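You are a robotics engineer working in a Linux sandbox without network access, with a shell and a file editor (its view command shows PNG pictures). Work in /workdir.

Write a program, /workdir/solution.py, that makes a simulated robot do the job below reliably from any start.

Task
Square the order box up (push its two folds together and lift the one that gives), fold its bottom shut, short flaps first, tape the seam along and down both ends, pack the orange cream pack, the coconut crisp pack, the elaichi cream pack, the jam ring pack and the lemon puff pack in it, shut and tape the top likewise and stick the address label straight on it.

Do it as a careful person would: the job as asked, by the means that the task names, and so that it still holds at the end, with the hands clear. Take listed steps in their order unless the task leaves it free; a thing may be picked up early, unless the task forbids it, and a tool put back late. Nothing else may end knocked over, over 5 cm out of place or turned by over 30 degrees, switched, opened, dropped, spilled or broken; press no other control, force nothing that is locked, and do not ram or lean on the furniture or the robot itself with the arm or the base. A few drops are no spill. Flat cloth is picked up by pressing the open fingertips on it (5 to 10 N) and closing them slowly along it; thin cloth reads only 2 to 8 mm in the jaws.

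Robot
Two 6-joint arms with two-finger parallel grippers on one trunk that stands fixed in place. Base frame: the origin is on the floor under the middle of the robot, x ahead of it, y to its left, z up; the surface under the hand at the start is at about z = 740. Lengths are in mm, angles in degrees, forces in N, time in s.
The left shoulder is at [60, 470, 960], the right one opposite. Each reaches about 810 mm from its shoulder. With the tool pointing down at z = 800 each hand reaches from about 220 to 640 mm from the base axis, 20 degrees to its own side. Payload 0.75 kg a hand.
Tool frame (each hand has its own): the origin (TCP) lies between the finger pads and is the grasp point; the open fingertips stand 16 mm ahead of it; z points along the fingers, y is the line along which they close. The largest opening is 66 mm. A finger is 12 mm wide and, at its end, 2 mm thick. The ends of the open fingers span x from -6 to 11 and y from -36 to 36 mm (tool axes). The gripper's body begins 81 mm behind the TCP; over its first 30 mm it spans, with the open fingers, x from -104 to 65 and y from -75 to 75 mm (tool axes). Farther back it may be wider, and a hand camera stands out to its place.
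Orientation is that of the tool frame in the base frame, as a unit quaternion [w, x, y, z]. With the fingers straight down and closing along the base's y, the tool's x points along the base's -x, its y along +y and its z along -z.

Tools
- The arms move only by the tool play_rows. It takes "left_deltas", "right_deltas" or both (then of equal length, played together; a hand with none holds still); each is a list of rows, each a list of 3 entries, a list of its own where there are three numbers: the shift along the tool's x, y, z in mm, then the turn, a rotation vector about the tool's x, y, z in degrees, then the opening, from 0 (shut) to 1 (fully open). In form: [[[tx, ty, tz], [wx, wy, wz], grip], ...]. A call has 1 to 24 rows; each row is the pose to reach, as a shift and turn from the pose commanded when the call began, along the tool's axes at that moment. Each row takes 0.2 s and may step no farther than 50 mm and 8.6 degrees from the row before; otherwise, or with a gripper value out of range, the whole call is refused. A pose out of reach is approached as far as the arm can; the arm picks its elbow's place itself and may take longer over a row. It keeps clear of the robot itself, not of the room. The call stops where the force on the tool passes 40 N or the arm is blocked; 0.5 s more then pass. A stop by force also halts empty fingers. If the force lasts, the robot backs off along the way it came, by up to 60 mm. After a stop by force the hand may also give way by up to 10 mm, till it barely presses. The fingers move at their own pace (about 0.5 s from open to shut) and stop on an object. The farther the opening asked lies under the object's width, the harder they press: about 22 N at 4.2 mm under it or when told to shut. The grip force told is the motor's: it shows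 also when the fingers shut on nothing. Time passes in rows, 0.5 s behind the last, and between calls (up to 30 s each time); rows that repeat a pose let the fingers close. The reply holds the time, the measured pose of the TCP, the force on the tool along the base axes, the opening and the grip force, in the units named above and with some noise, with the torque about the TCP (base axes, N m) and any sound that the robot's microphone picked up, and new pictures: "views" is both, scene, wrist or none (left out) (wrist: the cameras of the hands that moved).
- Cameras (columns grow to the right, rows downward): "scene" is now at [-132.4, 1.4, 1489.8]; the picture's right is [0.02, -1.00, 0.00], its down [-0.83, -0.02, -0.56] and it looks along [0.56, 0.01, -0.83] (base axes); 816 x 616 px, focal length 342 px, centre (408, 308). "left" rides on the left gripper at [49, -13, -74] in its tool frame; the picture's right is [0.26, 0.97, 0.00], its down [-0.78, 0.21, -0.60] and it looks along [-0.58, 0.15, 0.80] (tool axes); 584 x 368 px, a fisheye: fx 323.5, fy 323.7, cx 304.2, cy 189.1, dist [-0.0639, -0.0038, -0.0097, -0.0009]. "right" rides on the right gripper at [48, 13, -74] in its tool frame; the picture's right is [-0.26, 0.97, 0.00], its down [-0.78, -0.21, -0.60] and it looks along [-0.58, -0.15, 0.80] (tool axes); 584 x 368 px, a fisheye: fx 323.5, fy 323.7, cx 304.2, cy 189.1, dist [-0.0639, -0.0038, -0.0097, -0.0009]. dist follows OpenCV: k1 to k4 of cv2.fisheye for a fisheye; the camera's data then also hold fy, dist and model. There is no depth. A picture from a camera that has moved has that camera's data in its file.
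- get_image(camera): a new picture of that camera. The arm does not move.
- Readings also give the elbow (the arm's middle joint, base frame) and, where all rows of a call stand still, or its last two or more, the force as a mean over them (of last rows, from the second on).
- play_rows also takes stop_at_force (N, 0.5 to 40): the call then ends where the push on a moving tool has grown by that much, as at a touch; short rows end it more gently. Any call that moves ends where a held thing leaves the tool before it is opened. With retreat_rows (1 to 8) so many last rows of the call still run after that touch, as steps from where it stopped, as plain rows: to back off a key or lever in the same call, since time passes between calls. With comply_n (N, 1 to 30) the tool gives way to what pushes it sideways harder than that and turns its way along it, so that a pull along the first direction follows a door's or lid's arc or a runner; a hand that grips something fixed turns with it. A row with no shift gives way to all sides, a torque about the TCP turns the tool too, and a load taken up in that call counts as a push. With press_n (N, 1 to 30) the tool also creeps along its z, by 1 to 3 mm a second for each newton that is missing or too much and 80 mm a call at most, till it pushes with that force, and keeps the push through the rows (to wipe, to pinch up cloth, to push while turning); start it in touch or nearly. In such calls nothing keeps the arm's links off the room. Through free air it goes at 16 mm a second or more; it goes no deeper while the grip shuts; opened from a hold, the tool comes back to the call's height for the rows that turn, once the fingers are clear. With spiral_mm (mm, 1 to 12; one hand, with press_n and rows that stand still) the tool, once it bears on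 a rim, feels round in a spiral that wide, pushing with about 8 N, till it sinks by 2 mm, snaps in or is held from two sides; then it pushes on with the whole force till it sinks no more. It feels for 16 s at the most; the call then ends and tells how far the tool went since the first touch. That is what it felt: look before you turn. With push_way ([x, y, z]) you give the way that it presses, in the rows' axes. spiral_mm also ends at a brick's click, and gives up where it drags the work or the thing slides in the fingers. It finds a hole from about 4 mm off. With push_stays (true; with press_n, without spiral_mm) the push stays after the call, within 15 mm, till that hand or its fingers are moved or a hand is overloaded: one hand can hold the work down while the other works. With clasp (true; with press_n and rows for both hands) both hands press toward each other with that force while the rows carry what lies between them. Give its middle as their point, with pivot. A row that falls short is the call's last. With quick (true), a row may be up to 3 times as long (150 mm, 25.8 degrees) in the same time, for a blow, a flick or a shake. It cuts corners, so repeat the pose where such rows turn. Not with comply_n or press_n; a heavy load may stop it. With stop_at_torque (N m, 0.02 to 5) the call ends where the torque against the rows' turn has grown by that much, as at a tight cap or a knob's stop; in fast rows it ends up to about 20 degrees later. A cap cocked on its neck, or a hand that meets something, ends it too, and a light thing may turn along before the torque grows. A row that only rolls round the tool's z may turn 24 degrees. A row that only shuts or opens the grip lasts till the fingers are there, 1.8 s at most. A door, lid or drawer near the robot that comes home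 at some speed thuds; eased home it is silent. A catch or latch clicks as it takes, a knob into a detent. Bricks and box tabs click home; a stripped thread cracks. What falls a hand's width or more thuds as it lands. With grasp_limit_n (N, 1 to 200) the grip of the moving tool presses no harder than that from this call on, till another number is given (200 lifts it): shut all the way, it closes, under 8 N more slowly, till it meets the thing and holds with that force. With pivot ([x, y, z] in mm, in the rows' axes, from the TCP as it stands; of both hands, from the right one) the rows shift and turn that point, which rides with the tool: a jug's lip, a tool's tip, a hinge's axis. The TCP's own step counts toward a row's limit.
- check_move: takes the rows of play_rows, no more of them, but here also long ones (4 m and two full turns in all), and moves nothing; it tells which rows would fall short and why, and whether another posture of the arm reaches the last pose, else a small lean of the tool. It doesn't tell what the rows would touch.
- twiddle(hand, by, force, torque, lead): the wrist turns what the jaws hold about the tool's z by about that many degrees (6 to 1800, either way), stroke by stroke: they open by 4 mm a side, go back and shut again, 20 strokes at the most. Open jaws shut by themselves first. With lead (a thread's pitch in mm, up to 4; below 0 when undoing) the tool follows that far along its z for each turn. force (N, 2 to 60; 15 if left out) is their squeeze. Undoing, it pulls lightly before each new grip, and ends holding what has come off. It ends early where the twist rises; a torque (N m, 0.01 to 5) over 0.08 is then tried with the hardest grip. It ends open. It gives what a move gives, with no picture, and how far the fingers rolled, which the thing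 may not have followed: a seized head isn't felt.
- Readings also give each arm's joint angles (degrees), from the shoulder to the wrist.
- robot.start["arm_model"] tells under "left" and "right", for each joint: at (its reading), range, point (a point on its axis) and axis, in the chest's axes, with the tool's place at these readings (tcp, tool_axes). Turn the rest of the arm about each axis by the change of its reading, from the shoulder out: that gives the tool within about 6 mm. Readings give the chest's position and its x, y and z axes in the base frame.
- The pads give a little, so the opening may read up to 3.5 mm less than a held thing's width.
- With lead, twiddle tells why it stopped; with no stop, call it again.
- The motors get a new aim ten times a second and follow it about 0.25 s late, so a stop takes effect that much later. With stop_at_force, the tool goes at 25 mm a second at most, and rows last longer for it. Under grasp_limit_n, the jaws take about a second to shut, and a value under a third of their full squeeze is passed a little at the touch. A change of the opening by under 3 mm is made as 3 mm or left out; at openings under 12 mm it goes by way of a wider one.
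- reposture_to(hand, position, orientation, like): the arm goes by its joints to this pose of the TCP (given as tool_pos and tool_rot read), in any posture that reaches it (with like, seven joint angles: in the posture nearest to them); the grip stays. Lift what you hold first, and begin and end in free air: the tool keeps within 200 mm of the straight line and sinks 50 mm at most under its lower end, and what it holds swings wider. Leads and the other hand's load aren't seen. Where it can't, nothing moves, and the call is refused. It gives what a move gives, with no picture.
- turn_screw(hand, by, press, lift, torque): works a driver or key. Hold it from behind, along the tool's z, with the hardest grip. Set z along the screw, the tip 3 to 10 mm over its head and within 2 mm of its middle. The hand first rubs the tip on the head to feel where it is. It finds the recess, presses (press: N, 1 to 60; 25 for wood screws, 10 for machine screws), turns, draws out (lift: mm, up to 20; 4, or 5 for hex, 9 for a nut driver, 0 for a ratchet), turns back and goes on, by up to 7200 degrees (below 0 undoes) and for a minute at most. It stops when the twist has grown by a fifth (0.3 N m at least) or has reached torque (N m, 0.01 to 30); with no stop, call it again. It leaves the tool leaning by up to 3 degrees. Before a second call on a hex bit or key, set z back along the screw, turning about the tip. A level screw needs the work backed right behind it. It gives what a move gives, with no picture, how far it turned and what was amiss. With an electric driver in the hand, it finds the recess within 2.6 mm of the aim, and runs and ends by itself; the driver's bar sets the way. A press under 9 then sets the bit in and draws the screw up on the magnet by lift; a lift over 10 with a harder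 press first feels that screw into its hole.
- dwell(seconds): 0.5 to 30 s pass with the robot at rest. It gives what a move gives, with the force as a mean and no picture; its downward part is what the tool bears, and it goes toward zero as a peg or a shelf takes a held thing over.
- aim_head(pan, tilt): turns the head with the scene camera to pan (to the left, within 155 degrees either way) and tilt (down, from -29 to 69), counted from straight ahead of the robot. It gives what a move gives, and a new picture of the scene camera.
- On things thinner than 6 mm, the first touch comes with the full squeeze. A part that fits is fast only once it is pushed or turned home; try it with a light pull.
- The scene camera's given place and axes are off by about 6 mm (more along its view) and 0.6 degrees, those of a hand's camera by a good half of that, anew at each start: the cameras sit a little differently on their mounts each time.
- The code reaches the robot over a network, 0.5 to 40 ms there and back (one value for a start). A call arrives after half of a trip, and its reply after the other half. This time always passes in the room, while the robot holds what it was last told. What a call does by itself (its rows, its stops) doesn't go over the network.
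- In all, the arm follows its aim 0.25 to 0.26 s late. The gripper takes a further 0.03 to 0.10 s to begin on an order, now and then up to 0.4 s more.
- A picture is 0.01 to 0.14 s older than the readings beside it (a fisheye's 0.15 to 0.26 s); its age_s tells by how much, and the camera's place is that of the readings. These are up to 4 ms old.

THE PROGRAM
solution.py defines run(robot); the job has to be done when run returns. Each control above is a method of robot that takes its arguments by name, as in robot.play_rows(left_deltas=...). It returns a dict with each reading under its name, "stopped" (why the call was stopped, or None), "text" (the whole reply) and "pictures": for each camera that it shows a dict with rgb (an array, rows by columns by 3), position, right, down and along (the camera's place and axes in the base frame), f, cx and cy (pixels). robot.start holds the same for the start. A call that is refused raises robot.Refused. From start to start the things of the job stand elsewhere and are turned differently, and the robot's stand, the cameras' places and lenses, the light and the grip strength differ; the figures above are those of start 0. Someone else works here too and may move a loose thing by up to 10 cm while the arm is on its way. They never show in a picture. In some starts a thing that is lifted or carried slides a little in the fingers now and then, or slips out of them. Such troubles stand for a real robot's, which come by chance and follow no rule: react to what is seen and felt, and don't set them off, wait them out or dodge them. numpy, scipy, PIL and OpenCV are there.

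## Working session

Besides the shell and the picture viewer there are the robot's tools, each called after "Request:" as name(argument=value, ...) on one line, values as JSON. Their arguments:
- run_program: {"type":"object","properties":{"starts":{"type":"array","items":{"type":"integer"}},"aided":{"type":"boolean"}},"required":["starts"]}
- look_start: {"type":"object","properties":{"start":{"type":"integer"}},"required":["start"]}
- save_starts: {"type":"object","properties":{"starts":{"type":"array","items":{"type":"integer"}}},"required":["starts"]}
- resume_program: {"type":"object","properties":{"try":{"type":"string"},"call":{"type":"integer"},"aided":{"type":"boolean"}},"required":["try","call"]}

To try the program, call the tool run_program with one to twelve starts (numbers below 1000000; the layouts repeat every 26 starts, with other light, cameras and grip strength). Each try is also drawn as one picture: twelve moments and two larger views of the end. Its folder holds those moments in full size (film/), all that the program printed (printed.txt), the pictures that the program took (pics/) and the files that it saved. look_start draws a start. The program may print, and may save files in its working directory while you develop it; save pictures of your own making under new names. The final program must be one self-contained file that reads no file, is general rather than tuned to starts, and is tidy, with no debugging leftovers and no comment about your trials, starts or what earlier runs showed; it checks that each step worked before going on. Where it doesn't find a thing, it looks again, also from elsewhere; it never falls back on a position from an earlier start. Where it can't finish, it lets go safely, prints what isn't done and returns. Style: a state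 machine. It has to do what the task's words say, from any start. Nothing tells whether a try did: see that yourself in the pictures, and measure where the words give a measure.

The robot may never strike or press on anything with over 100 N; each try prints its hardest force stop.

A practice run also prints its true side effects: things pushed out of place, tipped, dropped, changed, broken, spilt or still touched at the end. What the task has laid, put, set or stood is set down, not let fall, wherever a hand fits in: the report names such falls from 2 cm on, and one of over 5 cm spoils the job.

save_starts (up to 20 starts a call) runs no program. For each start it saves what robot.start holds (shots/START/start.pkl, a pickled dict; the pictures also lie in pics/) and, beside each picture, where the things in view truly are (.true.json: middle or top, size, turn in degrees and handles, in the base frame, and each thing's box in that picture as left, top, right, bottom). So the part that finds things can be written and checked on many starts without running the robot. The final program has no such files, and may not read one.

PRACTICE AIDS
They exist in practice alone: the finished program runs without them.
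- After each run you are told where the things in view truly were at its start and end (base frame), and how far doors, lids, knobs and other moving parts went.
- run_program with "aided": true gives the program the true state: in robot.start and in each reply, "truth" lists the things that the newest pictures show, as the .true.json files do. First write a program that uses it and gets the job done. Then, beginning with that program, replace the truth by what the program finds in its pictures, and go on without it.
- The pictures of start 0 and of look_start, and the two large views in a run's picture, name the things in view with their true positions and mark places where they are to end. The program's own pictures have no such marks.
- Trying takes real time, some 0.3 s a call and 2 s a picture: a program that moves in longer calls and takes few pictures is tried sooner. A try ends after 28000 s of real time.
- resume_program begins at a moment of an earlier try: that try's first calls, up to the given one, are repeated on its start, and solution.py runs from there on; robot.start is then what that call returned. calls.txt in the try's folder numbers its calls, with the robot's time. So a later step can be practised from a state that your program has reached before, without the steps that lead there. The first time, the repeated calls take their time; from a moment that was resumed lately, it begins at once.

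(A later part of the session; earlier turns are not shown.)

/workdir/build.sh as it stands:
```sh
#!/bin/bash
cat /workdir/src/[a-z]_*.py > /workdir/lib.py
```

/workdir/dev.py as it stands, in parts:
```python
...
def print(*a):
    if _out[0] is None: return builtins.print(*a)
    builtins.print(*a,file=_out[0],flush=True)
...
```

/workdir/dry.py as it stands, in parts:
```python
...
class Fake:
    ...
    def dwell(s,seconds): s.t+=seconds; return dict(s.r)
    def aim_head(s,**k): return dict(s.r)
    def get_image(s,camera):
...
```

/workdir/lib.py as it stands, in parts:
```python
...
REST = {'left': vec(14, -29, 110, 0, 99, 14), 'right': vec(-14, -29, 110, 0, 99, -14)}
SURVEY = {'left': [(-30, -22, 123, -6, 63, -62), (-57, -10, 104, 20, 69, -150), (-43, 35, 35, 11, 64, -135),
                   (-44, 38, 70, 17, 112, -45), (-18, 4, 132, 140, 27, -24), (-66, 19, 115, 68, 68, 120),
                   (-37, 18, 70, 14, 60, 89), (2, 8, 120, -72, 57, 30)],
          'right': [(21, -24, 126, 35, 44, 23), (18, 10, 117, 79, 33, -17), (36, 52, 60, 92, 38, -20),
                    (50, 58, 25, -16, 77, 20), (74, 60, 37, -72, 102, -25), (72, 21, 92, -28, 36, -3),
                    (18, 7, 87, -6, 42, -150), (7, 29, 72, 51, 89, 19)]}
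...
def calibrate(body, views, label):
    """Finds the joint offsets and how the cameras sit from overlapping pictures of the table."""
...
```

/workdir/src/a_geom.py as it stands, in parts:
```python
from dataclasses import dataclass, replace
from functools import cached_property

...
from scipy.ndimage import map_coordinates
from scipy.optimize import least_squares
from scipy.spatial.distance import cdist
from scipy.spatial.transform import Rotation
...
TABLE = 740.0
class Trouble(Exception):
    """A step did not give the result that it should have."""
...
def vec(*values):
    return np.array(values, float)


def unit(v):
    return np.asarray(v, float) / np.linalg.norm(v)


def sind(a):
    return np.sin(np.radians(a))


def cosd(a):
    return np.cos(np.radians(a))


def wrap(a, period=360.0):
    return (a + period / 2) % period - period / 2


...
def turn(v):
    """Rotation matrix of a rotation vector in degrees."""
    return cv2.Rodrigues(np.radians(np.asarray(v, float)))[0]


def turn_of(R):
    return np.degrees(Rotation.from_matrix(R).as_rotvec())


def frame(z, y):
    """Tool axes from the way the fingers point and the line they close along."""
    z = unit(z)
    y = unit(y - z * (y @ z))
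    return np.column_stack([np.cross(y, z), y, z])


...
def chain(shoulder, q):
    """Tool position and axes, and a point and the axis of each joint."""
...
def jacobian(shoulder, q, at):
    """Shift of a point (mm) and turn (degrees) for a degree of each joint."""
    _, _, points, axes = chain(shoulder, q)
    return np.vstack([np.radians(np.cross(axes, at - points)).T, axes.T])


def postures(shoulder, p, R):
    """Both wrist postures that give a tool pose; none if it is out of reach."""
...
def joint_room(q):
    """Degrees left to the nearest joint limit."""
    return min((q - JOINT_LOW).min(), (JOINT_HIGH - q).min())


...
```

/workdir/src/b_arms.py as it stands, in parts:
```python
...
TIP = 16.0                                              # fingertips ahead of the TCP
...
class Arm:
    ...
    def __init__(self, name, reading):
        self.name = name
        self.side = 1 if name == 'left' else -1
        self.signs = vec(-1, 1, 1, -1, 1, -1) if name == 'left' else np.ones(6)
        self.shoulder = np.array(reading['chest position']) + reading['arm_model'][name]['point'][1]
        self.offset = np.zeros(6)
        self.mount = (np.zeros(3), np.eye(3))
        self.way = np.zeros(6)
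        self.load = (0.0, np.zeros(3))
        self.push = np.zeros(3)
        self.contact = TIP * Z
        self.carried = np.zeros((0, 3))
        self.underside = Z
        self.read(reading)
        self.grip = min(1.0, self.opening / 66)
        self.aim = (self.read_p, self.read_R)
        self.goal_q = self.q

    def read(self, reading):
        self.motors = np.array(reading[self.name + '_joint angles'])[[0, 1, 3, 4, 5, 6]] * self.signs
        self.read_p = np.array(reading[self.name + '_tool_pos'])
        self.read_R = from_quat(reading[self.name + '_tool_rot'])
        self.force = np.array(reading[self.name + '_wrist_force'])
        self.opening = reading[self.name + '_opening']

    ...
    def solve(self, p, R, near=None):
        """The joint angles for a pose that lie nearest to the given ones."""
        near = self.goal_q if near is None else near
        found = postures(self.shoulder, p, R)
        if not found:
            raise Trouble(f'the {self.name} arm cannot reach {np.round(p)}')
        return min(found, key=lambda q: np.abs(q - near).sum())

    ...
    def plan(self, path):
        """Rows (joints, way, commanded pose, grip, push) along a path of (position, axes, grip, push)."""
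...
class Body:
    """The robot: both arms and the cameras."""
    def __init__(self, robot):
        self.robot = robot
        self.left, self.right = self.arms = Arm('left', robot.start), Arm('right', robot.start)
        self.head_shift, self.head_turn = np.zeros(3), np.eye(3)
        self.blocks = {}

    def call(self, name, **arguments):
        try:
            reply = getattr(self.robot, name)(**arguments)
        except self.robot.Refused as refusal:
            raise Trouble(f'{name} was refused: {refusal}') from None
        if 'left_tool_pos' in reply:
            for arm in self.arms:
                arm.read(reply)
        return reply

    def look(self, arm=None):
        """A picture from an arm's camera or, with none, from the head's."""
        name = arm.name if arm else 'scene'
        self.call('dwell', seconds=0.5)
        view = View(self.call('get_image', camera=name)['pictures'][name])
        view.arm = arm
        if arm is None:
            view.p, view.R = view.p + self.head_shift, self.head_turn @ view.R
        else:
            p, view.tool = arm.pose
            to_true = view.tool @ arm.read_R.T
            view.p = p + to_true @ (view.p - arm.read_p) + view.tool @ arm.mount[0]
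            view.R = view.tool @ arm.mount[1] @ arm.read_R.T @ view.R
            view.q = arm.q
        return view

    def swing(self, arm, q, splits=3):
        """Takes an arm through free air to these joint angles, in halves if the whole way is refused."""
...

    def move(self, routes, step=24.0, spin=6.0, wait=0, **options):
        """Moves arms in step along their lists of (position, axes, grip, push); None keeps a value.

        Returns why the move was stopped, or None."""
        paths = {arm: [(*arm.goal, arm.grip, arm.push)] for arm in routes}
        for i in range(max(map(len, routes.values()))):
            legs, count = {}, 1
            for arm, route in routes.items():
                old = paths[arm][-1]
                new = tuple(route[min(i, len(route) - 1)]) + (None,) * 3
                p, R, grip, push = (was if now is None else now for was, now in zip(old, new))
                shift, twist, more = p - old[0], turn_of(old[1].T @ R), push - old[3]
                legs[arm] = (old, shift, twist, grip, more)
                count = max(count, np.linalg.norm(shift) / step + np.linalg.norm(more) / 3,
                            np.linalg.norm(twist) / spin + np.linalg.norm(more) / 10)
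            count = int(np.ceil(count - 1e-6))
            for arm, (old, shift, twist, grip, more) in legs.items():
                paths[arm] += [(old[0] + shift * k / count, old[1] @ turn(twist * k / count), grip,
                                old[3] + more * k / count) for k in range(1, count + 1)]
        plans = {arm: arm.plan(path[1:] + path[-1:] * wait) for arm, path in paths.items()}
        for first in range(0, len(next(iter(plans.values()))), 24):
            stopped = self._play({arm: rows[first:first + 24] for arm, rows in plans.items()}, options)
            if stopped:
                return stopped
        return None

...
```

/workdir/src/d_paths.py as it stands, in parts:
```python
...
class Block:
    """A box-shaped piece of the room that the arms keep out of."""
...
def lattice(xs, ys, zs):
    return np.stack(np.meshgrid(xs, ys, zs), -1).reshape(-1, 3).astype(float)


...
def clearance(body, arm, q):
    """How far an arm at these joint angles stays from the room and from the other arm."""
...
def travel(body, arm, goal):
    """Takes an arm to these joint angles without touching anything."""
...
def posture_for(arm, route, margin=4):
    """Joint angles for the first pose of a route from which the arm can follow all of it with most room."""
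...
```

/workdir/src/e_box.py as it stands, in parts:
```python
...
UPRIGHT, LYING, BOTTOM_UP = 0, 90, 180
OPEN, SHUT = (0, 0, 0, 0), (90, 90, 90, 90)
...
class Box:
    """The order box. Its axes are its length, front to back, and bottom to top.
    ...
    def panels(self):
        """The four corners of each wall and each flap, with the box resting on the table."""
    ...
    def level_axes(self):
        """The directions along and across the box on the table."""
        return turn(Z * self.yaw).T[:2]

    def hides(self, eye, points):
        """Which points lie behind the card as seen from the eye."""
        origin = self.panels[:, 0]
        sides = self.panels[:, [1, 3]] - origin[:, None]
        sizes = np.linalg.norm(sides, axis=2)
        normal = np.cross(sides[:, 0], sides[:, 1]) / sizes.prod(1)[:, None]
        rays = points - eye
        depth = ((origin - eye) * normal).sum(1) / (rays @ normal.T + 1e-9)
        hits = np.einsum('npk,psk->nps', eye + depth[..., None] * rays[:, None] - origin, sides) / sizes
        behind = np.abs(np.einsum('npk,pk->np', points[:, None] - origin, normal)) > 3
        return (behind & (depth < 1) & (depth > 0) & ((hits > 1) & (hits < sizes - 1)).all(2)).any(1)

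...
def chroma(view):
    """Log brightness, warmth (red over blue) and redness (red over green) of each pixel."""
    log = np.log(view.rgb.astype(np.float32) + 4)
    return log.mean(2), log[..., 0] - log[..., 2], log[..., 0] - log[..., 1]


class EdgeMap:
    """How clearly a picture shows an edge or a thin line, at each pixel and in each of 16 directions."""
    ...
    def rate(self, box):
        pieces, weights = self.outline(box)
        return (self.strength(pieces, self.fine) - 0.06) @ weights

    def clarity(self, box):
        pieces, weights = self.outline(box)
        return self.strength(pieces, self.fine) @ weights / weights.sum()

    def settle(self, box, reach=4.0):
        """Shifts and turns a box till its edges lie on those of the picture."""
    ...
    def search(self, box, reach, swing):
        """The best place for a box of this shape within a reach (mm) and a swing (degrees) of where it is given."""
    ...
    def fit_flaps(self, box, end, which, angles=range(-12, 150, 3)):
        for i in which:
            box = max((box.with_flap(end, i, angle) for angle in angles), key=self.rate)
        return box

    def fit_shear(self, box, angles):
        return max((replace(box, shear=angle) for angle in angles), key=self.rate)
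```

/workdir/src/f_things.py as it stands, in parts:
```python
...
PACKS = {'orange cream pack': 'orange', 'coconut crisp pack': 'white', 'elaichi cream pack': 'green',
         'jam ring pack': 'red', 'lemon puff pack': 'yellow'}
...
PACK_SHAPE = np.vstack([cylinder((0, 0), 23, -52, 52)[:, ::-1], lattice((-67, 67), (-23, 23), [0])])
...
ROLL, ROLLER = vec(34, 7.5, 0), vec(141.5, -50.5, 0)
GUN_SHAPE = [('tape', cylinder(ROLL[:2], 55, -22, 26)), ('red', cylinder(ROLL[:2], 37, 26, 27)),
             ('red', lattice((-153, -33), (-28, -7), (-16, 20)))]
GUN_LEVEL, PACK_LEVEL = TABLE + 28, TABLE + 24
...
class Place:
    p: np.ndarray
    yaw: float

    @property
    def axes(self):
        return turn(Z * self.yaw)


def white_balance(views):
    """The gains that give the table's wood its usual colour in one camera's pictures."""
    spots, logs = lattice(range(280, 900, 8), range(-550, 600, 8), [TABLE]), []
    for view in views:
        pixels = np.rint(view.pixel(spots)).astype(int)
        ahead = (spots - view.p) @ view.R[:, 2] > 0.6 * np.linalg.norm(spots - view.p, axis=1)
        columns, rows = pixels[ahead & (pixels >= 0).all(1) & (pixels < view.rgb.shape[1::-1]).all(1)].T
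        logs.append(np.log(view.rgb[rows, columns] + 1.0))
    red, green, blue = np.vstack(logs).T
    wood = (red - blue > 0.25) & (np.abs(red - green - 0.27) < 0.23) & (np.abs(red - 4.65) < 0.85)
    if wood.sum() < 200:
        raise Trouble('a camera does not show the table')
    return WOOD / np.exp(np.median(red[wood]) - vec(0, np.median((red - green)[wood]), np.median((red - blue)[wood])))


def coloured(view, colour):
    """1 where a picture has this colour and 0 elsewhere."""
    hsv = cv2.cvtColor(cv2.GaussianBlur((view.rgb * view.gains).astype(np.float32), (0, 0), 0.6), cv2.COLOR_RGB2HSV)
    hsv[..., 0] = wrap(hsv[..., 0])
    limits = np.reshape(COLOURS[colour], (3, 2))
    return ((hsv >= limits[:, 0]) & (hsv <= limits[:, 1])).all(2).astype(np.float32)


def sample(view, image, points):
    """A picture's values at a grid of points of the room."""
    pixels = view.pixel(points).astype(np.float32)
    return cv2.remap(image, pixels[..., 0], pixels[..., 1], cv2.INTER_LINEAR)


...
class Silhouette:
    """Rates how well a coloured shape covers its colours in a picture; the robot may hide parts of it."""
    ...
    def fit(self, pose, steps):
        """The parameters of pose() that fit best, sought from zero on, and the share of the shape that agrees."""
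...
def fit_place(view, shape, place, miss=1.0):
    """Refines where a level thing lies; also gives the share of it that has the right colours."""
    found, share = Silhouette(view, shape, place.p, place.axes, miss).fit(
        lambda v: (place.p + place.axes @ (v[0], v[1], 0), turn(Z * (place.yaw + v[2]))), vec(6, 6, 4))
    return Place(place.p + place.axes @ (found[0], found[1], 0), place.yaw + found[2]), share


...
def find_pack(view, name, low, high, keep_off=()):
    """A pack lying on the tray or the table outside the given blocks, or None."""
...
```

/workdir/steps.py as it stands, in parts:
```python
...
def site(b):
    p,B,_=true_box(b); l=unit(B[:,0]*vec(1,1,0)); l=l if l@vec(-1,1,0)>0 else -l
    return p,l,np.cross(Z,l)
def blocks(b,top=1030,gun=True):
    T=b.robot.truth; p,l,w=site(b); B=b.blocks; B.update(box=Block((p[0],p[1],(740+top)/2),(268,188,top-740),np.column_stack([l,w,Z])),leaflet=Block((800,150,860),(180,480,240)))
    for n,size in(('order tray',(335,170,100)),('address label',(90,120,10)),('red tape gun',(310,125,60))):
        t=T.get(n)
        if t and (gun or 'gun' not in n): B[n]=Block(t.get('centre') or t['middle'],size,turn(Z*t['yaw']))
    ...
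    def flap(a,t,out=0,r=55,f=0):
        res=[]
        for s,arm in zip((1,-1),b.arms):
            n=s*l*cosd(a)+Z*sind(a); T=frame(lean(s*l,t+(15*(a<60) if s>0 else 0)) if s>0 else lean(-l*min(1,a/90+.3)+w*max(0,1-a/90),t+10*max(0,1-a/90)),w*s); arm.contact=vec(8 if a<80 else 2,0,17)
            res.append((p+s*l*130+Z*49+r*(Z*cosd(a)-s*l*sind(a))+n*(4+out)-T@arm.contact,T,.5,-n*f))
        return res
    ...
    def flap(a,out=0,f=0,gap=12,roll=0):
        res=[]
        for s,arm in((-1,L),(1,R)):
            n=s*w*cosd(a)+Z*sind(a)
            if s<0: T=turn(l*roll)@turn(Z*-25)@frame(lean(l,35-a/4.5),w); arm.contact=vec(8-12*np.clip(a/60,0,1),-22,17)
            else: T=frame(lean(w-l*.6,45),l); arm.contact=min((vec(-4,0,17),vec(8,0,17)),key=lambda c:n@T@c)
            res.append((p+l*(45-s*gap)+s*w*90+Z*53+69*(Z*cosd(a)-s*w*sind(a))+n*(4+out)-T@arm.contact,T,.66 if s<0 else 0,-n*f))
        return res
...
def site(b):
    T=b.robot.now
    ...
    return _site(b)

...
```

```bash
cd /workdir; python - <<'E'
s=open('src/b_arms.py').read()
s=s.replace('''        self.load = (0.0, np.zeros(3))
        self.push = np.zeros(3)
        self.contact = TIP * Z
        self.carried = np.zeros((0, 3))
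        self.underside = Z
        self.read(reading)
''','''        self.push = np.zeros(3)
        self.hold(None)
        self.read(reading)
''')
s=s.replace('''    def read(self, reading):
''','''    def hold(self, thing, weight=0.0, middle=TIP * Z, contact=TIP * Z, corners=(), underside=Z):
        """Notes what the hand holds, with its points and the side that is to stay down, in tool axes."""
        self.holds, self.load, self.contact, self.underside = thing, (weight, middle), contact, underside
        self.carried = np.reshape(corners, (-1, 3))

    def read(self, reading):
''')
s=s.replace('''        self.blocks = {}

''','''        self.gains = {}
        self.blocks = {}
        self.heard = ''

''')
s=s.replace('''                arm.read(reply)
        return reply
''','''                arm.read(reply)
        self.heard += str(reply.get('heard', ''))
        return reply
''')
s=s.replace("        view.arm = arm\n","        view.arm, view.gains = arm, self.gains.get(name)\n")
a=s.index("    def move(self")
s=s[:a]+'''    def glide(self, arm, q, legs):
        """Takes the point of contact along a straight line by the joints, which also gets past a straight wrist."""
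        start = arm.goal_q
        ends = [p + R @ arm.contact for p, R, *_ in (chain(arm.shoulder, start), chain(arm.shoulder, q))]
        for k in np.linspace(0, 1, legs + 1)[1:]:
            now = start + (q - start) * k
            for _ in range(10):
                p, R = chain(arm.shoulder, now)[:2]
                at = p + R @ arm.contact
                now[:3] += np.linalg.solve(jacobian(arm.shoulder, now, at)[:3, :3], ends[0] + (ends[1] - ends[0]) * k - at)
            self.swing(arm, now)

    def move(self, routes, step=24.0, spin=6.0, wait=0):
        """Moves arms in step along their lists of (position, axes, grip, push); None keeps a value."""
        paths = {arm: [(*arm.goal, arm.grip, arm.push)] for arm in routes}
        for i in range(max(map(len, routes.values()))):
            legs, count = {}, 1
            for arm, route in routes.items():
                old = paths[arm][-1]
                new = tuple(route[min(i, len(route) - 1)]) + (None,) * 3
                p, R, grip, push = (was if now is None else now for was, now in zip(old, new))
                shift, twist, more = p - old[0], turn_of(old[1].T @ R), push - old[3]
                legs[arm] = (old, shift, twist, grip, more)
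                count = max(count, np.linalg.norm(shift) / step + np.linalg.norm(more) / 3,
                            np.linalg.norm(twist) / spin + np.linalg.norm(more) / 10)
            count = int(np.ceil(count - 1e-6))
            for arm, (old, shift, twist, grip, more) in legs.items():
                paths[arm] += [(old[0] + shift * k / count, old[1] @ turn(twist * k / count), grip,
                                old[3] + more * k / count) for k in range(1, count + 1)]
        plans = {arm: arm.plan(path[1:] + path[-1:] * wait) for arm, path in paths.items()}
        for first in range(0, len(next(iter(plans.values()))), 24):
            self._play({arm: rows[first:first + 24] for arm, rows in plans.items()})

    def _play(self, plans):
        deltas = {arm.name + '_deltas': [[(arm.aim[1].T @ (p - arm.aim[0])).tolist(),
                                          turn_of(arm.aim[1].T @ R).tolist(), float(grip)]
                                         for _, _, (p, R), grip, _ in rows] for arm, rows in plans.items()}
        reply = self.call('play_rows', **deltas)
        if reply['stopped'] or any('out of reach' in key for key in reply):
            for arm, rows in plans.items():
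                _, arm.way, _, arm.grip, _ = min(rows, key=lambda row: np.abs(row[0] - arm.q).sum())
                arm.goal_q, arm.aim, arm.push = arm.q, (arm.read_p, arm.read_R), np.zeros(3)
            for arm in plans:
                with suppress(Trouble):
                    self.swing(arm, arm.q, splits=0)
            raise Trouble(reply['stopped'] or 'a hand fell short of its path')
        for arm, rows in plans.items():
            arm.goal_q, arm.way, arm.aim, arm.grip, arm.push = rows[-1]

    def go(self, arm, *route, **options):
        self.move({arm: route}, **options)

    def both(self, *pairs, **options):
        self.move(dict(zip(self.arms, zip(*pairs))), **options)

    def grip(self, arm, grip, wait=3):
        self.go(arm, (None, None, grip), wait=wait)

    def lift_off(self, arm, *shifts):
        """Ends a push and takes the hand through these shifts from where it is."""
        p, R = arm.goal
        self.go(arm, (p, R, None, np.zeros(3)), *[(p + shift, R) for shift in shifts], step=15)
'''
open('src/b_arms.py','w').write(s)
s=open('src/a_geom.py').read()
s=s.replace("from dataclasses import","from collections import Counter\nfrom contextlib import suppress\nfrom dataclasses import").replace("from scipy.optimize import least_squares\n","")
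open('src/a_geom.py','w').write(s)
s=open('src/d_paths.py').read()
s+='''

def reach(body, arm, route):
    """Takes an arm to the first pose of a route, in a posture that can follow the rest of it."""
    travel(body, arm, posture_for(arm, route))


def peek(body, arm, target, way, distance):
    """A picture of a place from this distance, looking this way with a hand's camera."""
    along, down = unit(vec(-0.58, 0.15 * arm.side, 0.8)), unit(vec(-0.78, 0.21 * arm.side, -0.6))
    options = []
    for up in (Z, -Z, X, -X, Y, -Y):
        if abs(up @ unit(way)) < 0.9:
            R = frame(way, up) @ frame(along, down).T
            p = target - unit(way) * distance - R @ vec(48.5, -13 * arm.side, -74)
            options += [q for q in postures(arm.shoulder, p, R) if joint_room(q) > 6 and clearance(body, arm, q) > 25]
    if not options:
        raise Trouble(f'the {arm.name} arm cannot look at {np.round(target)}')
    travel(body, arm, min(options, key=lambda q: np.abs(q - arm.q).sum()))
    return body.look(arm)
'''
open('src/d_paths.py','w').write(s)

s=open('src/e_box.py').read()
s=s.replace('''    def hides(self''','''    @property
    def end(self):
        """Which end is up."""
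        return 'bottom' if self.roll == BOTTOM_UP else 'top'

    @property
    def lid(self):
        """The middle of the upper face."""
        return self.centre + Z * (94 * sind(self.shear) + 4 * cosd(self.shear) if self.roll == LYING else 55)

    @property
    def block(self):
        axes = turn(Z * self.yaw)
        corners = self.panels.reshape(-1, 3) @ axes
        return Block(axes @ (corners.min(0) + corners.max(0)) / 2, np.ptp(corners, axis=0) + 4, axes)

    def at(self, site, part=1.0):
        """The box after this part of the way to a site (x, y, yaw)."""
        return replace(self, x=self.x + (site[0] - self.x) * part, y=self.y + (site[1] - self.y) * part,
                       yaw=self.yaw + (site[2] - self.yaw) * part)

    def is_at(self, site, mm, degrees):
        return np.hypot(self.x - site[0], self.y - site[1]) < mm and abs(self.yaw - site[2]) < degrees

    def hides(self''')
open('src/e_box.py','w').write(s)

s=open('src/f_things.py').read()
s+='''

def taped(view, spots, across):
    """For each spot of a seam, whether it is seen to be bare on either side; hidden spots count as taped."""
    bright, warm, _ = chroma(view)
    grid = spots[:, None] + np.outer((-48, -42, 42, 48, -9, -6, 6, 9), across)
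    bright, warm, hidden = (sample(view, image, grid) for image in (bright, warm, coloured(view, 'robot')))
    card = hidden[:, :4] < 0.1
    if not card.any():
        return np.ones(len(spots), bool)
    tape = (warm - np.median(warm[:, :4][card]) > 0.25) | (bright - np.median(bright[:, :4][card]) > 0.3)
    return (tape | (cv2.dilate(hidden, np.ones((3, 3))) > 0.1))[:, 4:].reshape(-1, 2, 2).any(2).all(1)
'''
open('src/f_things.py','w').write(s)
E
cat > src/g_poses.py <<'E'


# ------------------------------------------------------------- hand poses
# A pose is (position, axes, grip, push). "Along" is the box's length, towards its left end.

FREE = np.zeros(3)
HEEL, TOE = vec(-4, 0, 17), vec(8, 0, 17)               # the two corners of the fingertips
PAD = vec(2, 0, 17)


def lean(side, angle):
    """The way of fingers that point down from a hand leaning over to one side."""
    return -Z * cosd(angle) - unit(side) * sind(angle)


def touch(point, R, contact, grip=None, push=FREE):
    """The pose that puts a point of the tool at a place."""
    return point - R @ contact, R, grip, push


def raised(pose, shift):
    return pose[0] + shift, pose[1], pose[2], FREE


def sweep(pose, keys, count=5):
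    """Poses along straight stretches between lists of a pose function's arguments."""
    return [pose(*values) for one, other in zip(keys, keys[1:]) for values in np.linspace(one, other, count + 1)[1:]]


def on_folds(box, shear, force=0.0, left_lean=0.0, right_lean=0.0, gap=0.0):
    """Both hands pushing the two folds of the flat box together while the right one rises."""
    along, across = box.level_axes
    fold = vec(box.x, box.y, TABLE + 3) + 130 * along
    chord = -along * (260 + 180 * cosd(shear)) + Z * 176 * (sind(shear) - sind(2))
    out, drop = along * (8 + 4 * sind(shear) + gap), Z * np.interp(shear, (20, 70), (0, 8))
    return (touch(fold + out, frame(lean(along, left_lean), across), TIP * Z, 0.8, along * (unit(chord) @ along) * force),
            touch(fold + chord - out - drop, frame(lean(-along, right_lean), -across), TIP * Z, 0.8, -unit(chord) * force))


def on_corner(box, shear, force):
    """The right hand bearing on the upper right corner of the box, which lies on its front wall."""
    along, across = box.level_axes
    up, out = -along * cosd(shear) + Z * sind(shear), -along * sind(shear) - Z * cosd(shear)
    point = vec(box.x, box.y, TABLE + 4) - 130 * along + 170 * up + out * (4 + 10 * np.tan(np.radians(max(0, 111 - shear))))
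    return touch(point, frame(lean(along, 10), -across), TOE, 0.8, -up * force - out * min(force, 1.5))


def on_back(box, shear, force=0.0, gap=0.0):
    """The left hand pressing on the back wall of the box, which lies on its front wall."""
    along, across = box.level_axes
    point = vec(box.x, box.y, TABLE + 8 + gap) + along * (80 - 180 * cosd(shear)) + Z * 180 * sind(shear)
    return touch(point, frame(lean(along, 15), across), HEEL, 0.8, along * min(force, 1.5) * (shear < 100) - Z * force)


def on_lid(box, force=0.0, gap=0.0, drag=FREE):
    """Both hands pressing on the upper face, to slide the box."""
    along, across = box.level_axes
    spots = (70, -230) if box.shear < 45 else (90, -90)
    return [touch(box.lid + along * spot + Z * gap, frame(lean(side * along, 10), side * across), HEEL, 0.8, drag - Z * force)
            for side, spot in zip((1, -1), spots)]


def on_flap_tops(box, grip, lift=0.0):
    """Both hands pinching the upright short flaps from above."""
    along, angles = box.level_axes[0], getattr(box, box.end)[1::2]
    return [(box.centre + side * along * (132 - 73 * sind(angle)) + Z * (49 + 73 * cosd(angle) + lift), frame(-Z, along),
             grip, FREE) for side, angle in zip((1, -1), angles)]


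def on_ends(middle, yaw, roll, dip, force=0.0, gap=0.0):
    """Both hands clasping the end walls: the left with shut fingers as a pivot, the right with open ones."""
    along, across, _ = turn(Z * yaw).T
    return [touch(middle + side * along * (133 + gap),
                  turn(across * -side * dip) @ turn(along * roll) @ frame(-side * along, side * across), PAD,
                  float(side < 0), -side * along * force) for side in (1, -1)]


def on_short_flap(box, side, angle, force=0.0, radius=58.0, gap=0.0):
    """A hand folding the short flap at one end; it can bend the flap on into the box."""
    along, across = box.level_axes
    end = side * along
    normal = end * cosd(angle) + Z * sind(angle)
    early = np.clip(1 - angle / 60, 0, 1)
    way = lean(end, 15 + 15 * early) if side > 0 else lean(end * (1 - 0.7 * early) + across * early, 15 + 10 * early)
    point = box.centre + end * 130 + Z * 49 + radius * (Z * cosd(angle) - end * sind(angle)) + normal * (4 + gap)
    return touch(point, frame(way, side * across), TOE + (PAD - TOE) * np.clip((angle - 65) / 25, 0, 1), 0.5, -normal * force)


def pinning_short_flap(box, angle, force=0.0, radius=58.0, gap=0.0):
    """The right hand folding its short flap with shut fingers, which leave room for a long flap."""
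    along, across = box.level_axes
    normal = -along * cosd(angle) + Z * sind(angle)
    point = (box.centre - along * 130 + Z * 49 + radius * (Z * cosd(angle) + along * sind(angle)) + normal * (4 + gap)
             + across * np.interp(radius, (25, 58), (12, 0)))
    return touch(point, frame(lean(-along, 30 * (1 - angle / 90)), along), vec(2, 2, 17), 0, -normal * force)


def on_long_flap(box, side, angle, force=0.0, gap=0.0, start=45.0):
    """The left (side -1) or right (side 1) hand folding a long flap; the left ends astride the seam."""
    along, across = box.level_axes
    normal = side * across * cosd(angle) + Z * sind(angle)
    spot = np.interp(angle, (20, 50, 70, 85), (start, start + (45 - start) * 0.2, start + (45 - start) * 0.7, 45))
    spot -= side * np.interp(angle, (20, 45, 70, 85), (12, 20, 28, 30))
    if side < 0:
        tilt = np.interp(angle, (0, 20, 45, 70, 85, 90), (0, 5, 20, 20, 12, 0))
        R = turn(along * tilt) @ turn(Z * -25) @ frame(lean(along, 35 - angle / 4.5), across)
        contact = TOE + (HEEL - TOE) * np.clip(angle / 60, 0, 1) - 22 * Y
    else:
        R = frame(lean(across - along * 0.6, 45), along)
        contact = min((HEEL, TOE), key=lambda corner: normal @ R @ corner)
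    point = (box.centre + along * spot + side * across * 90 + Z * 53
             + 70 * (Z * cosd(angle) - side * across * sind(angle)) + normal * (4 + gap))
    return touch(point, R, contact, 0.66 * (side < 0), -normal * force)


def beside_seam(box, force=0.0, gap=0.0):
    """The left hand holding the box by the far edge of its upper face."""
    along, across = box.level_axes
    R = frame(lean(along / 2 - across, 18), along + across / 2)
    return touch(box.lid + along * 40 - across * 80 + Z * (2 + gap), R, HEEL, 0.1, -Z * force)


def on_handle(gun):
    """The grasp of the gun's handle, aslant so that its end comes to rest against the hand."""
    ahead, aside, _ = gun.axes.T
    return gun.p - gun.axes @ GUN_GRASP, frame(lean(-ahead, GUN_SLANT), aside)


def gun_in_hand(slant, ahead=0.0, up=0.0):
    """The held gun's position and axes in the tool frame."""
    axes = turn(Y * (slant + 180))
    return axes @ (GUN_GRASP + (ahead, 0, up)), axes


def on_pack(point, way, grip=None):
    """The grasp of a pack whose length lies this way."""
    return touch(point, frame(lean(way, 20), np.cross(way, Z)), PACK_GRASP, grip)


def on_label(point, way, dip, grip=None):
    """The grasp of the label's edge, with one finger above it and one below."""
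    return touch(point, frame(way * cosd(dip) - Z * sind(dip), Z), TIP * Z, grip)


GUN_GRASP, GUN_SLANT = vec(55.3, 17.3, 10), 30.0
PACK_GRASP = vec(2, 0, 13)
E
cat > src/h_job.py <<'E'


# ------------------------------------------------------------------ the job

# Where the box is worked on (x, y, yaw), and where the gun waits meanwhile.
FLAT_SITE, ROLL_SITE, TAPE_SITE = (405, -45, 90), (388, -30, 90), (398, -85, 128)
PACK_SITE, LABEL_SITE = (383, 40, 90), (400, 60, 90)
GUN_PARK = Place(vec(600, -480, GUN_LEVEL), 0.0)
# For each pack: where along the box it goes down, where it is laid, and the level that it lies on.
PACK_SLOTS = ((-50, -50, 8), (12, -48, 8), (14, 14, 4), (-49, -49, 52), (12, 12, 48))
LABEL_OFF_SEAM = -48.0
TRIES = 4


class Job:
    """The state machine. Each state looks at how things are, does its step, checks it and names the next state."""

    def __init__(self, robot):
        self.body = Body(robot)
        self.left, self.right = self.body.arms
        self.box = Box(440, 130, 90, LYING, shear=2)
        self.label = self.gun = self.gun_home = self.gun_hold = None
        self.packs = {}
        self.tries = Counter()
        self.to_do = ['square the box up', 'shut its bottom', 'tape its bottom', *(f'pack the {name}' for name in PACKS),
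                      'shut its top', 'tape its top', 'stick the label on', 'put the tape gun back']

    def run(self, state=None):
        state = state or self.survey
        while state:
            self.attempt = self.tries[state.__name__, len(self.to_do)]
            self.tries[state.__name__, len(self.to_do)] += 1
            if self.attempt >= TRIES:
                return self.give_up()
            try:
                state = state()
            except Trouble as trouble:
                print(f'{state.__name__}: {trouble}')
                self.withdraw()
        print('The box is packed, taped and labelled.')

    def done(self, step):
        if step in self.to_do:
            self.to_do.remove(step)

    def withdraw(self):
        """Takes the hands up and away; one that holds the flaps down stays."""
        for arm in self.body.arms:
            if arm.holds != 'flaps':
                with suppress(Trouble):
                    if arm.holds is None and arm.grip < 0.05:
                        self.body.grip(arm, 0.3)
                    p, R = arm.goal
                    if clearance(self.body, arm, arm.goal_q) < 30:
                        self.body.lift_off(arm, Z * 10 - R[:, 2] * 15, Z * max(40, 990 - p[2]) - R[:, 2] * 25)
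                with suppress(Trouble):
                    travel(self.body, arm, REST[arm.name])

    def rest(self, *arms):
        for arm in arms or self.body.arms:
            travel(self.body, arm, REST[arm.name])

    def give_up(self):
        with suppress(Trouble):
            if self.left.holds == 'flaps':
                self.left.hold(None)
            self.withdraw()
            if self.right.holds == 'gun':
                self.put_gun(GUN_PARK)
            self.rest()
        print('Not done:', ', '.join(self.to_do))

    # ---- looking

    def seek(self, what, finder):
        """Finds a thing with the head's camera or, failing that, with the cameras of free hands."""
        found = finder(self.body.look())
        free = [arm for arm in self.body.arms if arm.holds is None and not arm.push.any()]
        if found is None and free:
            self.rest(*free)
            found = finder(self.body.look())
        for arm in free:
            for q in SURVEY[arm.name][:4]:
                if found is None and clearance(self.body, arm, vec(*q)) > 30:
                    travel(self.body, arm, vec(*q))
                    found = finder(self.body.look(arm))
            self.rest(arm) if found is None else None
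        if found is None:
            raise Trouble(f'{what} is not to be seen')
        return found

    def expect(self, box):
        self.box, self.body.blocks['box'] = box, box.block

    def see_box(self, *others):
        """Finds the box, in the shape that it should have or in one of these others."""
        def finder(view):
            self.edges = EdgeMap(view)
            box = max((self.edges.search(box, 136, 33) for box in (self.box, *others)), key=self.edges.rate)
            return box if self.edges.clarity(box) > 0.115 else None

        self.expect(self.seek('the box', finder))
        return self.box

    def see_flaps(self, *which):
        self.expect(self.edges.settle(self.edges.fit_flaps(self.box, self.box.end, which)))
        return [getattr(self.box, self.box.end)[i] for i in which]

    def see_gun(self):
        self.gun = self.seek('the tape gun', find_gun)
        self.body.blocks['gun'] = Block(self.gun.p, (310, 125, 60), self.gun.axes)

    def see_pack(self, name):
        keep_off = [block for key, block in self.body.blocks.items() if key not in PACKS]
        self.packs[name] = pack = self.seek(f'the {name}', lambda view: find_pack(view, name, (210, -300), (800, 620), keep_off))
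        self.body.blocks[name] = Block(pack.p, (140, 50, 50), pack.axes)
        return pack

    def approach(self, routes):
        """Brings hands to the starts of their routes and makes sure that the box is still where it was."""
        for arm, route in routes.items():
            if route[0][2] is not None and abs(route[0][2] - arm.grip) > 0.01:
                self.body.grip(arm, route[0][2], wait=1)
            reach(self.body, arm, route)
        edges = EdgeMap(self.body.look())
        found = edges.search(self.box, 112, 18)
        if not found.is_at((self.box.x, self.box.y, self.box.yaw), 7, 3) and edges.rate(found) > edges.rate(self.box) + 25:
            self.expect(found)
            raise Trouble('the box has been moved')

    def approach_both(self, *pairs):
        self.approach(dict(zip(self.body.arms, zip(*pairs))))

    # ---- moving the box

    def place_box(self, site, mm, degrees):
        """Brings the box to a site, by its upright flaps or by pressing on its upper face."""
        for _ in range(4):
            if self.box.is_at(site, mm, degrees):
                return
            upright_flaps = self.box.roll != LYING and max(getattr(self.box, self.box.end)) < 45
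            (self.carry_box if upright_flaps else self.slide_box)(self.box, site)
            self.expect(self.box.at(site))
            self.see_box()
        if not self.box.is_at(site, 2 * mm, 2 * degrees):
            raise Trouble('the box does not go to its site')

    def carry_box(self, box, site):
        body, there = self.body, box.at(site)
        way = [on_flap_tops(box.at(site, part), 0, 12) for part in np.linspace(0, 1, 8)]
        self.approach_both(on_flap_tops(box, 0.6, 50), on_flap_tops(box, 0.6), *way)
        body.both(on_flap_tops(box, 0.6), step=15)
        body.both(on_flap_tops(box, 0), wait=4)
        if min(arm.opening for arm in body.arms) < 0.5:
            raise Trouble('a hand has missed its flap')
        packed = len(PACKS) - len(self.packs)
        self.left.hold(None, 1 + 0.5 * packed)
        self.right.hold(None, 1 + 0.7 * packed)
        try:
            body.both(*way, step=15, spin=4)
            body.both(on_flap_tops(there, 0), step=6)
        finally:
            for arm in body.arms:
                arm.hold(None)
        body.both(on_flap_tops(there, 0), wait=1)
        body.both(on_flap_tops(there, 0.6), wait=3)
        body.both(on_flap_tops(there, 0.6, 60))

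    def slide_box(self, box, site):
        there = box.at(site)
        way = [on_lid(box.at(site, part), 8) for part in np.linspace(0, 1, 8)]
        self.approach_both(on_lid(box, gap=40), *way)
        self.body.both(on_lid(box), way[0], step=10, wait=1)
        drags = [3 * unit(end[0] - start[0] + 1e-3) for start, end in zip(way[0], way[-1])]
        self.body.both(*[[(p, R, grip, push + drag) for (p, R, grip, push), drag in zip(pair, drags)] for pair in way],
                       on_lid(there, 8), on_lid(there), on_lid(there, gap=60), step=12, spin=3)

    def roll_box(self, roll, site):
        """Clasps the box by its ends, turns it about its length and sets it down at a site."""
        body, box = self.body, self.box
        there = replace(box.at(site), roll=roll)
        start, end = (each.centre + each.axes[:, 2] * 14 * (box.bottom == SHUT) for each in (box, there))
        first = 180 if box.roll == LYING else 0
        last, over = first + roll - box.roll, np.append((start + end)[:2] / 2, 930)
        dips = [15 * cosd(angle) ** 2 for angle in (first, last)]

        def hands(x, y, z, *more):
            return on_ends(vec(x, y, z), *more)

        keys = [(*start, box.yaw, first, dips[0], 10), (*start[:2], 925, box.yaw, first, 3, 10),
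                (*over, (box.yaw + there.yaw) / 2, (first + last) / 2, 0, 10), (*end[:2], 920, there.yaw, last, 0, 10),
                (*(end + Z * 30), there.yaw, last, dips[1] * 0.7, 10), (*(end - Z * 3), there.yaw, last, dips[1] * 0.8, 10)]
        beside, after = hands(*keys[0][:6], 0, 30), hands(*keys[-1][:6], 0, 25)
        way = sweep(hands, keys, 8)
        self.approach_both([raised(pose, Z * 60) for pose in beside], beside, *way)
        body.both(beside)
        body.both(hands(*keys[0][:6], 0, 3), hands(*keys[0]), step=10, wait=2)
        body.both(*way, step=15)
        self.expect(there)
        body.both(hands(*keys[-1][:6]), after, step=10)
        body.both([raised(pose, Z * 100 - pose[1][:, 2] * 15) for pose in after])

    # ---- the gun

    def take_gun(self):
        body, arm = self.body, self.right
        if arm.holds == 'gun' and arm.opening > 12:
            return
        arm.hold(None)
        self.see_gun()
        body.grip(arm, 0.75, wait=1)
        p, R = on_handle(self.gun)
        q = max(postures(arm.shoulder, p, R), key=joint_room, default=None)
        travel(body, arm, arm.solve(p + Z * 90, R, q))
        seen, share = fit_place(body.look(arm), GUN_SHAPE, self.gun)
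        if share < 0.3 or np.linalg.norm(seen.p - self.gun.p) > 15:
            raise Trouble('the tape gun has been moved')
        self.gun_home = self.gun_home or self.gun
        body.glide(arm, q, 3)
        body.grip(arm, 0, wait=4)
        if not 15 < arm.opening < 28:
            body.grip(arm, 0.75)
            raise Trouble('the handle of the tape gun is not in the jaws')
        del body.blocks['gun']
        self.hold_gun(*gun_in_hand(GUN_SLANT + 2))
        body.glide(arm, arm.solve(p + Z * 60, R), 2)
        if arm.opening < 12:
            raise Trouble('the tape gun has slipped out')

    def hold_gun(self, middle, axes):
        self.gun_hold = middle, axes
        corners = np.vstack([lattice((-153, -100, -40), (-30, -5), (-20, 20)), lattice((-20, 34, 90), (-48, 8, 62), (-29, 29)),
                             lattice((125, 153), (-62, -22), (-29, 29))])
        self.right.hold('gun', 4.5, middle + axes @ (25 * X), middle + axes @ ROLLER, middle + corners @ axes.T, -axes[:, 2])

    def see_gun_in_hand(self):
        """Measures how the gun sits in the jaws."""
        view, (p, R) = self.body.look(), self.right.pose

        def pose(values):
            middle, axes = gun_in_hand(GUN_SLANT + 2 + values[0], *values[1:])
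            return p + R @ middle, R @ axes

        values, share = Silhouette(view, GUN_SHAPE, *pose(FREE)).fit(pose, vec(4, 4, 2))
        if share < 0.3 or self.right.opening < 12:
            raise Trouble('the tape gun is not in the hand')
        self.hold_gun(*gun_in_hand(GUN_SLANT + 2 + values[0], *values[1:]))

    def put_gun(self, place):
        body, arm = self.body, self.right
        middle, axes = self.gun_hold
        R = place.axes @ axes.T
        p = place.p - R @ middle
        q = max(postures(arm.shoulder, p + Z * 20, R), key=joint_room, default=None)
        travel(body, arm, arm.solve(p + Z * 110, R, q))
        body.glide(arm, q, 3)
        body.glide(arm, arm.solve(p - Z * 2, R), 2)
        arm.hold(None)
        body.grip(arm, 0.75)
        self.gun, body.blocks['gun'] = place, Block(place.p, (310, 125, 60), place.axes)
        body.glide(arm, arm.solve(p + Z * 90, R), 3)

    def roller(self, spot, height, slope, wall=0.0, down=0.0):
        """The pose that puts the gun's roller over the seam, pushing on an end wall or downwards."""
        along = self.box.level_axes[0]
        ahead, aside = lean(along, slope), -along * cosd(slope) + Z * sind(slope)
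        R = np.column_stack([ahead, aside, np.cross(ahead, aside)]) @ self.gun_hold[1].T
        return touch(self.box.lid + along * spot + Z * (height + 2), R, self.right.contact, 0, along * wall - Z * down)

    def roll_tape(self, *keys):
        """Rolls the gun through these roller poses; returns how often the tape was heard to come off."""
        self.body.heard = ''
        for key in keys:
            self.body.go(self.right, self.roller(*key), step=8, wait=1)
        return self.body.heard.count('rip')

    # ---- states

    def survey(self):
        body = self.body
        body.call('aim_head', pan=0, tilt=52)
        for arm in body.arms:
            body.swing(arm, REST[arm.name])
        views = [body.look()]
        for arm in body.arms:
            for q in SURVEY[arm.name]:
                body.swing(arm, vec(*q))
                views.append(body.look(arm))
            body.swing(arm, REST[arm.name])
        for name, arm in (('scene', None), ('left', self.left), ('right', self.right)):
            body.gains[name] = white_balance([view for view in views if view.arm is arm])
        calibrate(body, views, self.seek('the label', find_label).p)
        self.label = self.seek('the label', find_label)
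        body.blocks['feeder'] = Block(self.label.p + vec(14, 0, -37), (145, 110, 76))
        body.blocks['leaflet'] = Block(self.label.p + vec(160, 330, 45), (180, 480, 240))
        self.see_box()
        self.see_gun()
        for name in PACKS:
            self.see_pack(name)
        return self.park_gun

    def park_gun(self):
        self.take_gun()
        self.put_gun(GUN_PARK)
        self.rest(self.right)
        self.see_gun()
        if np.linalg.norm(self.gun.p - GUN_PARK.p) > 60:
            raise Trouble('the tape gun is still in the way')
        return self.square_up

    def see_shear(self):
        box = self.see_box(*(replace(self.box, shear=shear) for shear in (2, 20, 40, 60, 75, 90, 105)))
        for reach_degrees in (12, 4):
            box = self.edges.settle(self.edges.fit_shear(box, np.clip(box.shear + np.linspace(-1, 1, 9) * reach_degrees, 2, 135)))
        self.expect(box)
        return box

    def square_up(self):
        body = self.body
        if self.see_shear().shear < 15:
            self.place_box(FLAT_SITE, 20, 4)
        box = self.box
        if box.shear < 75:
            force = 15 + 4 * self.attempt
            keys = [(2, force, 0, 0), (5, force, 0, 0), (10, force - 3, 0, 0), (20, 7, 0, 0), (40, 4, 10, 0), (55, 4, 15, 0),
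                    (70, 4, 30, 0), (80, 4, 40, -5), (90, 4, 46, -10)]
            keys = [key for key in keys if key[0] > box.shear - 12]
            way = sweep(partial(on_folds, box), keys, 4)
            beside = on_folds(box, keys[0][0], 0, *keys[0][2:], 12)
            self.approach_both([raised(pose, Z * 60) for pose in beside], beside, *way)
            body.both(beside, step=15)
            body.both(on_folds(box, keys[0][0], 0, *keys[0][2:]), on_folds(box, *keys[0]), step=5, wait=2)
            body.both(*way, step=12)
            body.go(self.right, on_corner(box, 92, 8))
            body.lift_off(self.left, box.level_axes[0] * 20 + Z * 20, box.level_axes[0] * 120 + Z * 150)
            self.expect(replace(box, shear=90))
            if self.see_shear().shear < 75:
                raise Trouble('the box has not opened')
            box = self.box
        keys = [(min(box.shear, 91), 6), (100, 6), (115, 5), (135, 4)]
        way = sweep(partial(on_back, box), keys)
        self.approach({self.left: [on_back(box, keys[0][0], gap=50), *way]})
        body.go(self.left, on_back(box, keys[0][0], gap=15), on_back(box, keys[0][0]), on_back(box, *keys[0]), step=8)
        if self.right.push.any():
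            body.both((on_back(box, 100, 6), on_corner(box, 100, 5)), step=8)
            body.lift_off(self.right, -box.level_axes[0] * 20, -box.level_axes[0] * 100 + Z * 100)
            way = way[5:]
        body.go(self.left, *way, step=10)
        body.call('dwell', seconds=15 + 5 * self.attempt)
        body.go(self.left, *sweep(partial(on_back, box), [(135, 4), (105, 5), (90, 5)], 8), step=10)
        body.go(self.left, on_back(box, 90), on_back(box, 90, gap=20), step=5, wait=5)
        body.go(self.left, on_back(box, 90, gap=80))
        self.expect(replace(box, shear=90))
        self.rest()
        if self.see_shear().shear < 82:
            raise Trouble(f'the box has sprung back to {self.box.shear:.0f} degrees')
        self.done('square the box up')
        return self.stand_bottom_up

    def stand_bottom_up(self):
        if self.see_box(replace(self.box, roll=BOTTOM_UP)).roll == LYING:
            self.roll_box(BOTTOM_UP, ROLL_SITE)
            self.rest()
            if self.see_box(replace(self.box, roll=LYING)).roll == LYING:
                raise Trouble('the box has not turned')
        self.expect(replace(self.box, shear=90))
        return self.present_box

    def present_box(self):
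        self.see_box()
        self.place_box(TAPE_SITE, 10, 3)
        return self.shut_flaps

    def shut_flaps(self):
        body, box = self.body, self.see_box()
        self.see_flaps(0, 2, 1, 3)
        if box.end == 'bottom':
            self.fold_bottom_flaps(self.box)
        else:
            self.fold_top_flaps(self.box)
        box = self.box
        body.call('dwell', seconds=10)
        body.go(self.left, on_long_flap(box, -1, 90, 15))
        self.left.hold('flaps')
        along, across = box.level_axes
        body.lift_off(self.right, Z * 30 + (across - along) * 10, Z * 70 + (across - along) * 40)
        self.expect(replace(box, **{box.end: SHUT}))
        self.rest(self.right)
        box = self.see_box()
        ajar = self.edges.fit_flaps(box, box.end, (0, 2), range(30, 96, 3))
        if self.edges.rate(ajar) > self.edges.rate(box) + 8 and min(getattr(ajar, box.end)) < 82:
            self.left.hold(None)
            self.expect(ajar)
            raise Trouble('the long flaps have not gone down')
        self.done(f'shut its {box.end}')
        return self.tape_seam

    def fold_bottom_flaps(self, box):
        """Bends both short flaps well past shut, so that they stay, and folds the long ones over them."""
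        body = self.body

        def short(*values):
            return [on_short_flap(box, side, *values) for side in (1, -1)]

        def long(*values):
            return [on_long_flap(box, side, *values) for side in (-1, 1)]

        if min(box.bottom[1::2]) < 80:
            way = sweep(short, [(0, 0, 90, 25), *SHORT_FOLD, *OVERBEND])
            self.approach_both(short(0, 0, 90, 25), *way)
            body.both(*way, step=10)
            body.call('dwell', seconds=20)
            body.both(*[short(*key) for key in SHORT_RETURN], step=15)
            self.expect(replace(box, bottom=(0, 88, 0, 88)))
            self.rest()
            self.see_box()
            if min(self.see_flaps(1, 3)) < 78:
                raise Trouble('a short flap has sprung back')
            box = self.box
        way = sweep(long, LONG_FOLD)
        self.approach_both([raised(pose, Z * 40) for pose in long(0, 0, 17)], long(0, 0, 17), *way)
        body.both(long(0, 0, 17))
        body.both(long(0, 0), *way, step=10)

    def fold_top_flaps(self, box):
        """The packs are under the right short flap, so the right hand keeps it down till a long flap is over it."""
        body, left, right = self.body, self.left, self.right
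        along = box.level_axes[0]
        folding = [(0, 0, 90, 25), *SHORT_FOLD]
        way = sweep(lambda *values: (on_short_flap(box, 1, *values), pinning_short_flap(box, *values)), folding)
        bend = sweep(partial(on_short_flap, box, 1), [SHORT_FOLD[-1], *OVERBEND])
        self.approach({left: [on_short_flap(box, 1, *folding[0]), *(pair[0] for pair in way), *bend],
                       right: [pinning_short_flap(box, *folding[0]), *(pair[1] for pair in way)]})
        body.both(*way, step=10)
        body.go(left, *bend, step=10)
        body.go(right, pinning_short_flap(box, 90, 6, 25), pinning_short_flap(box, 94, 16, 25), step=7)
        body.call('dwell', seconds=12)
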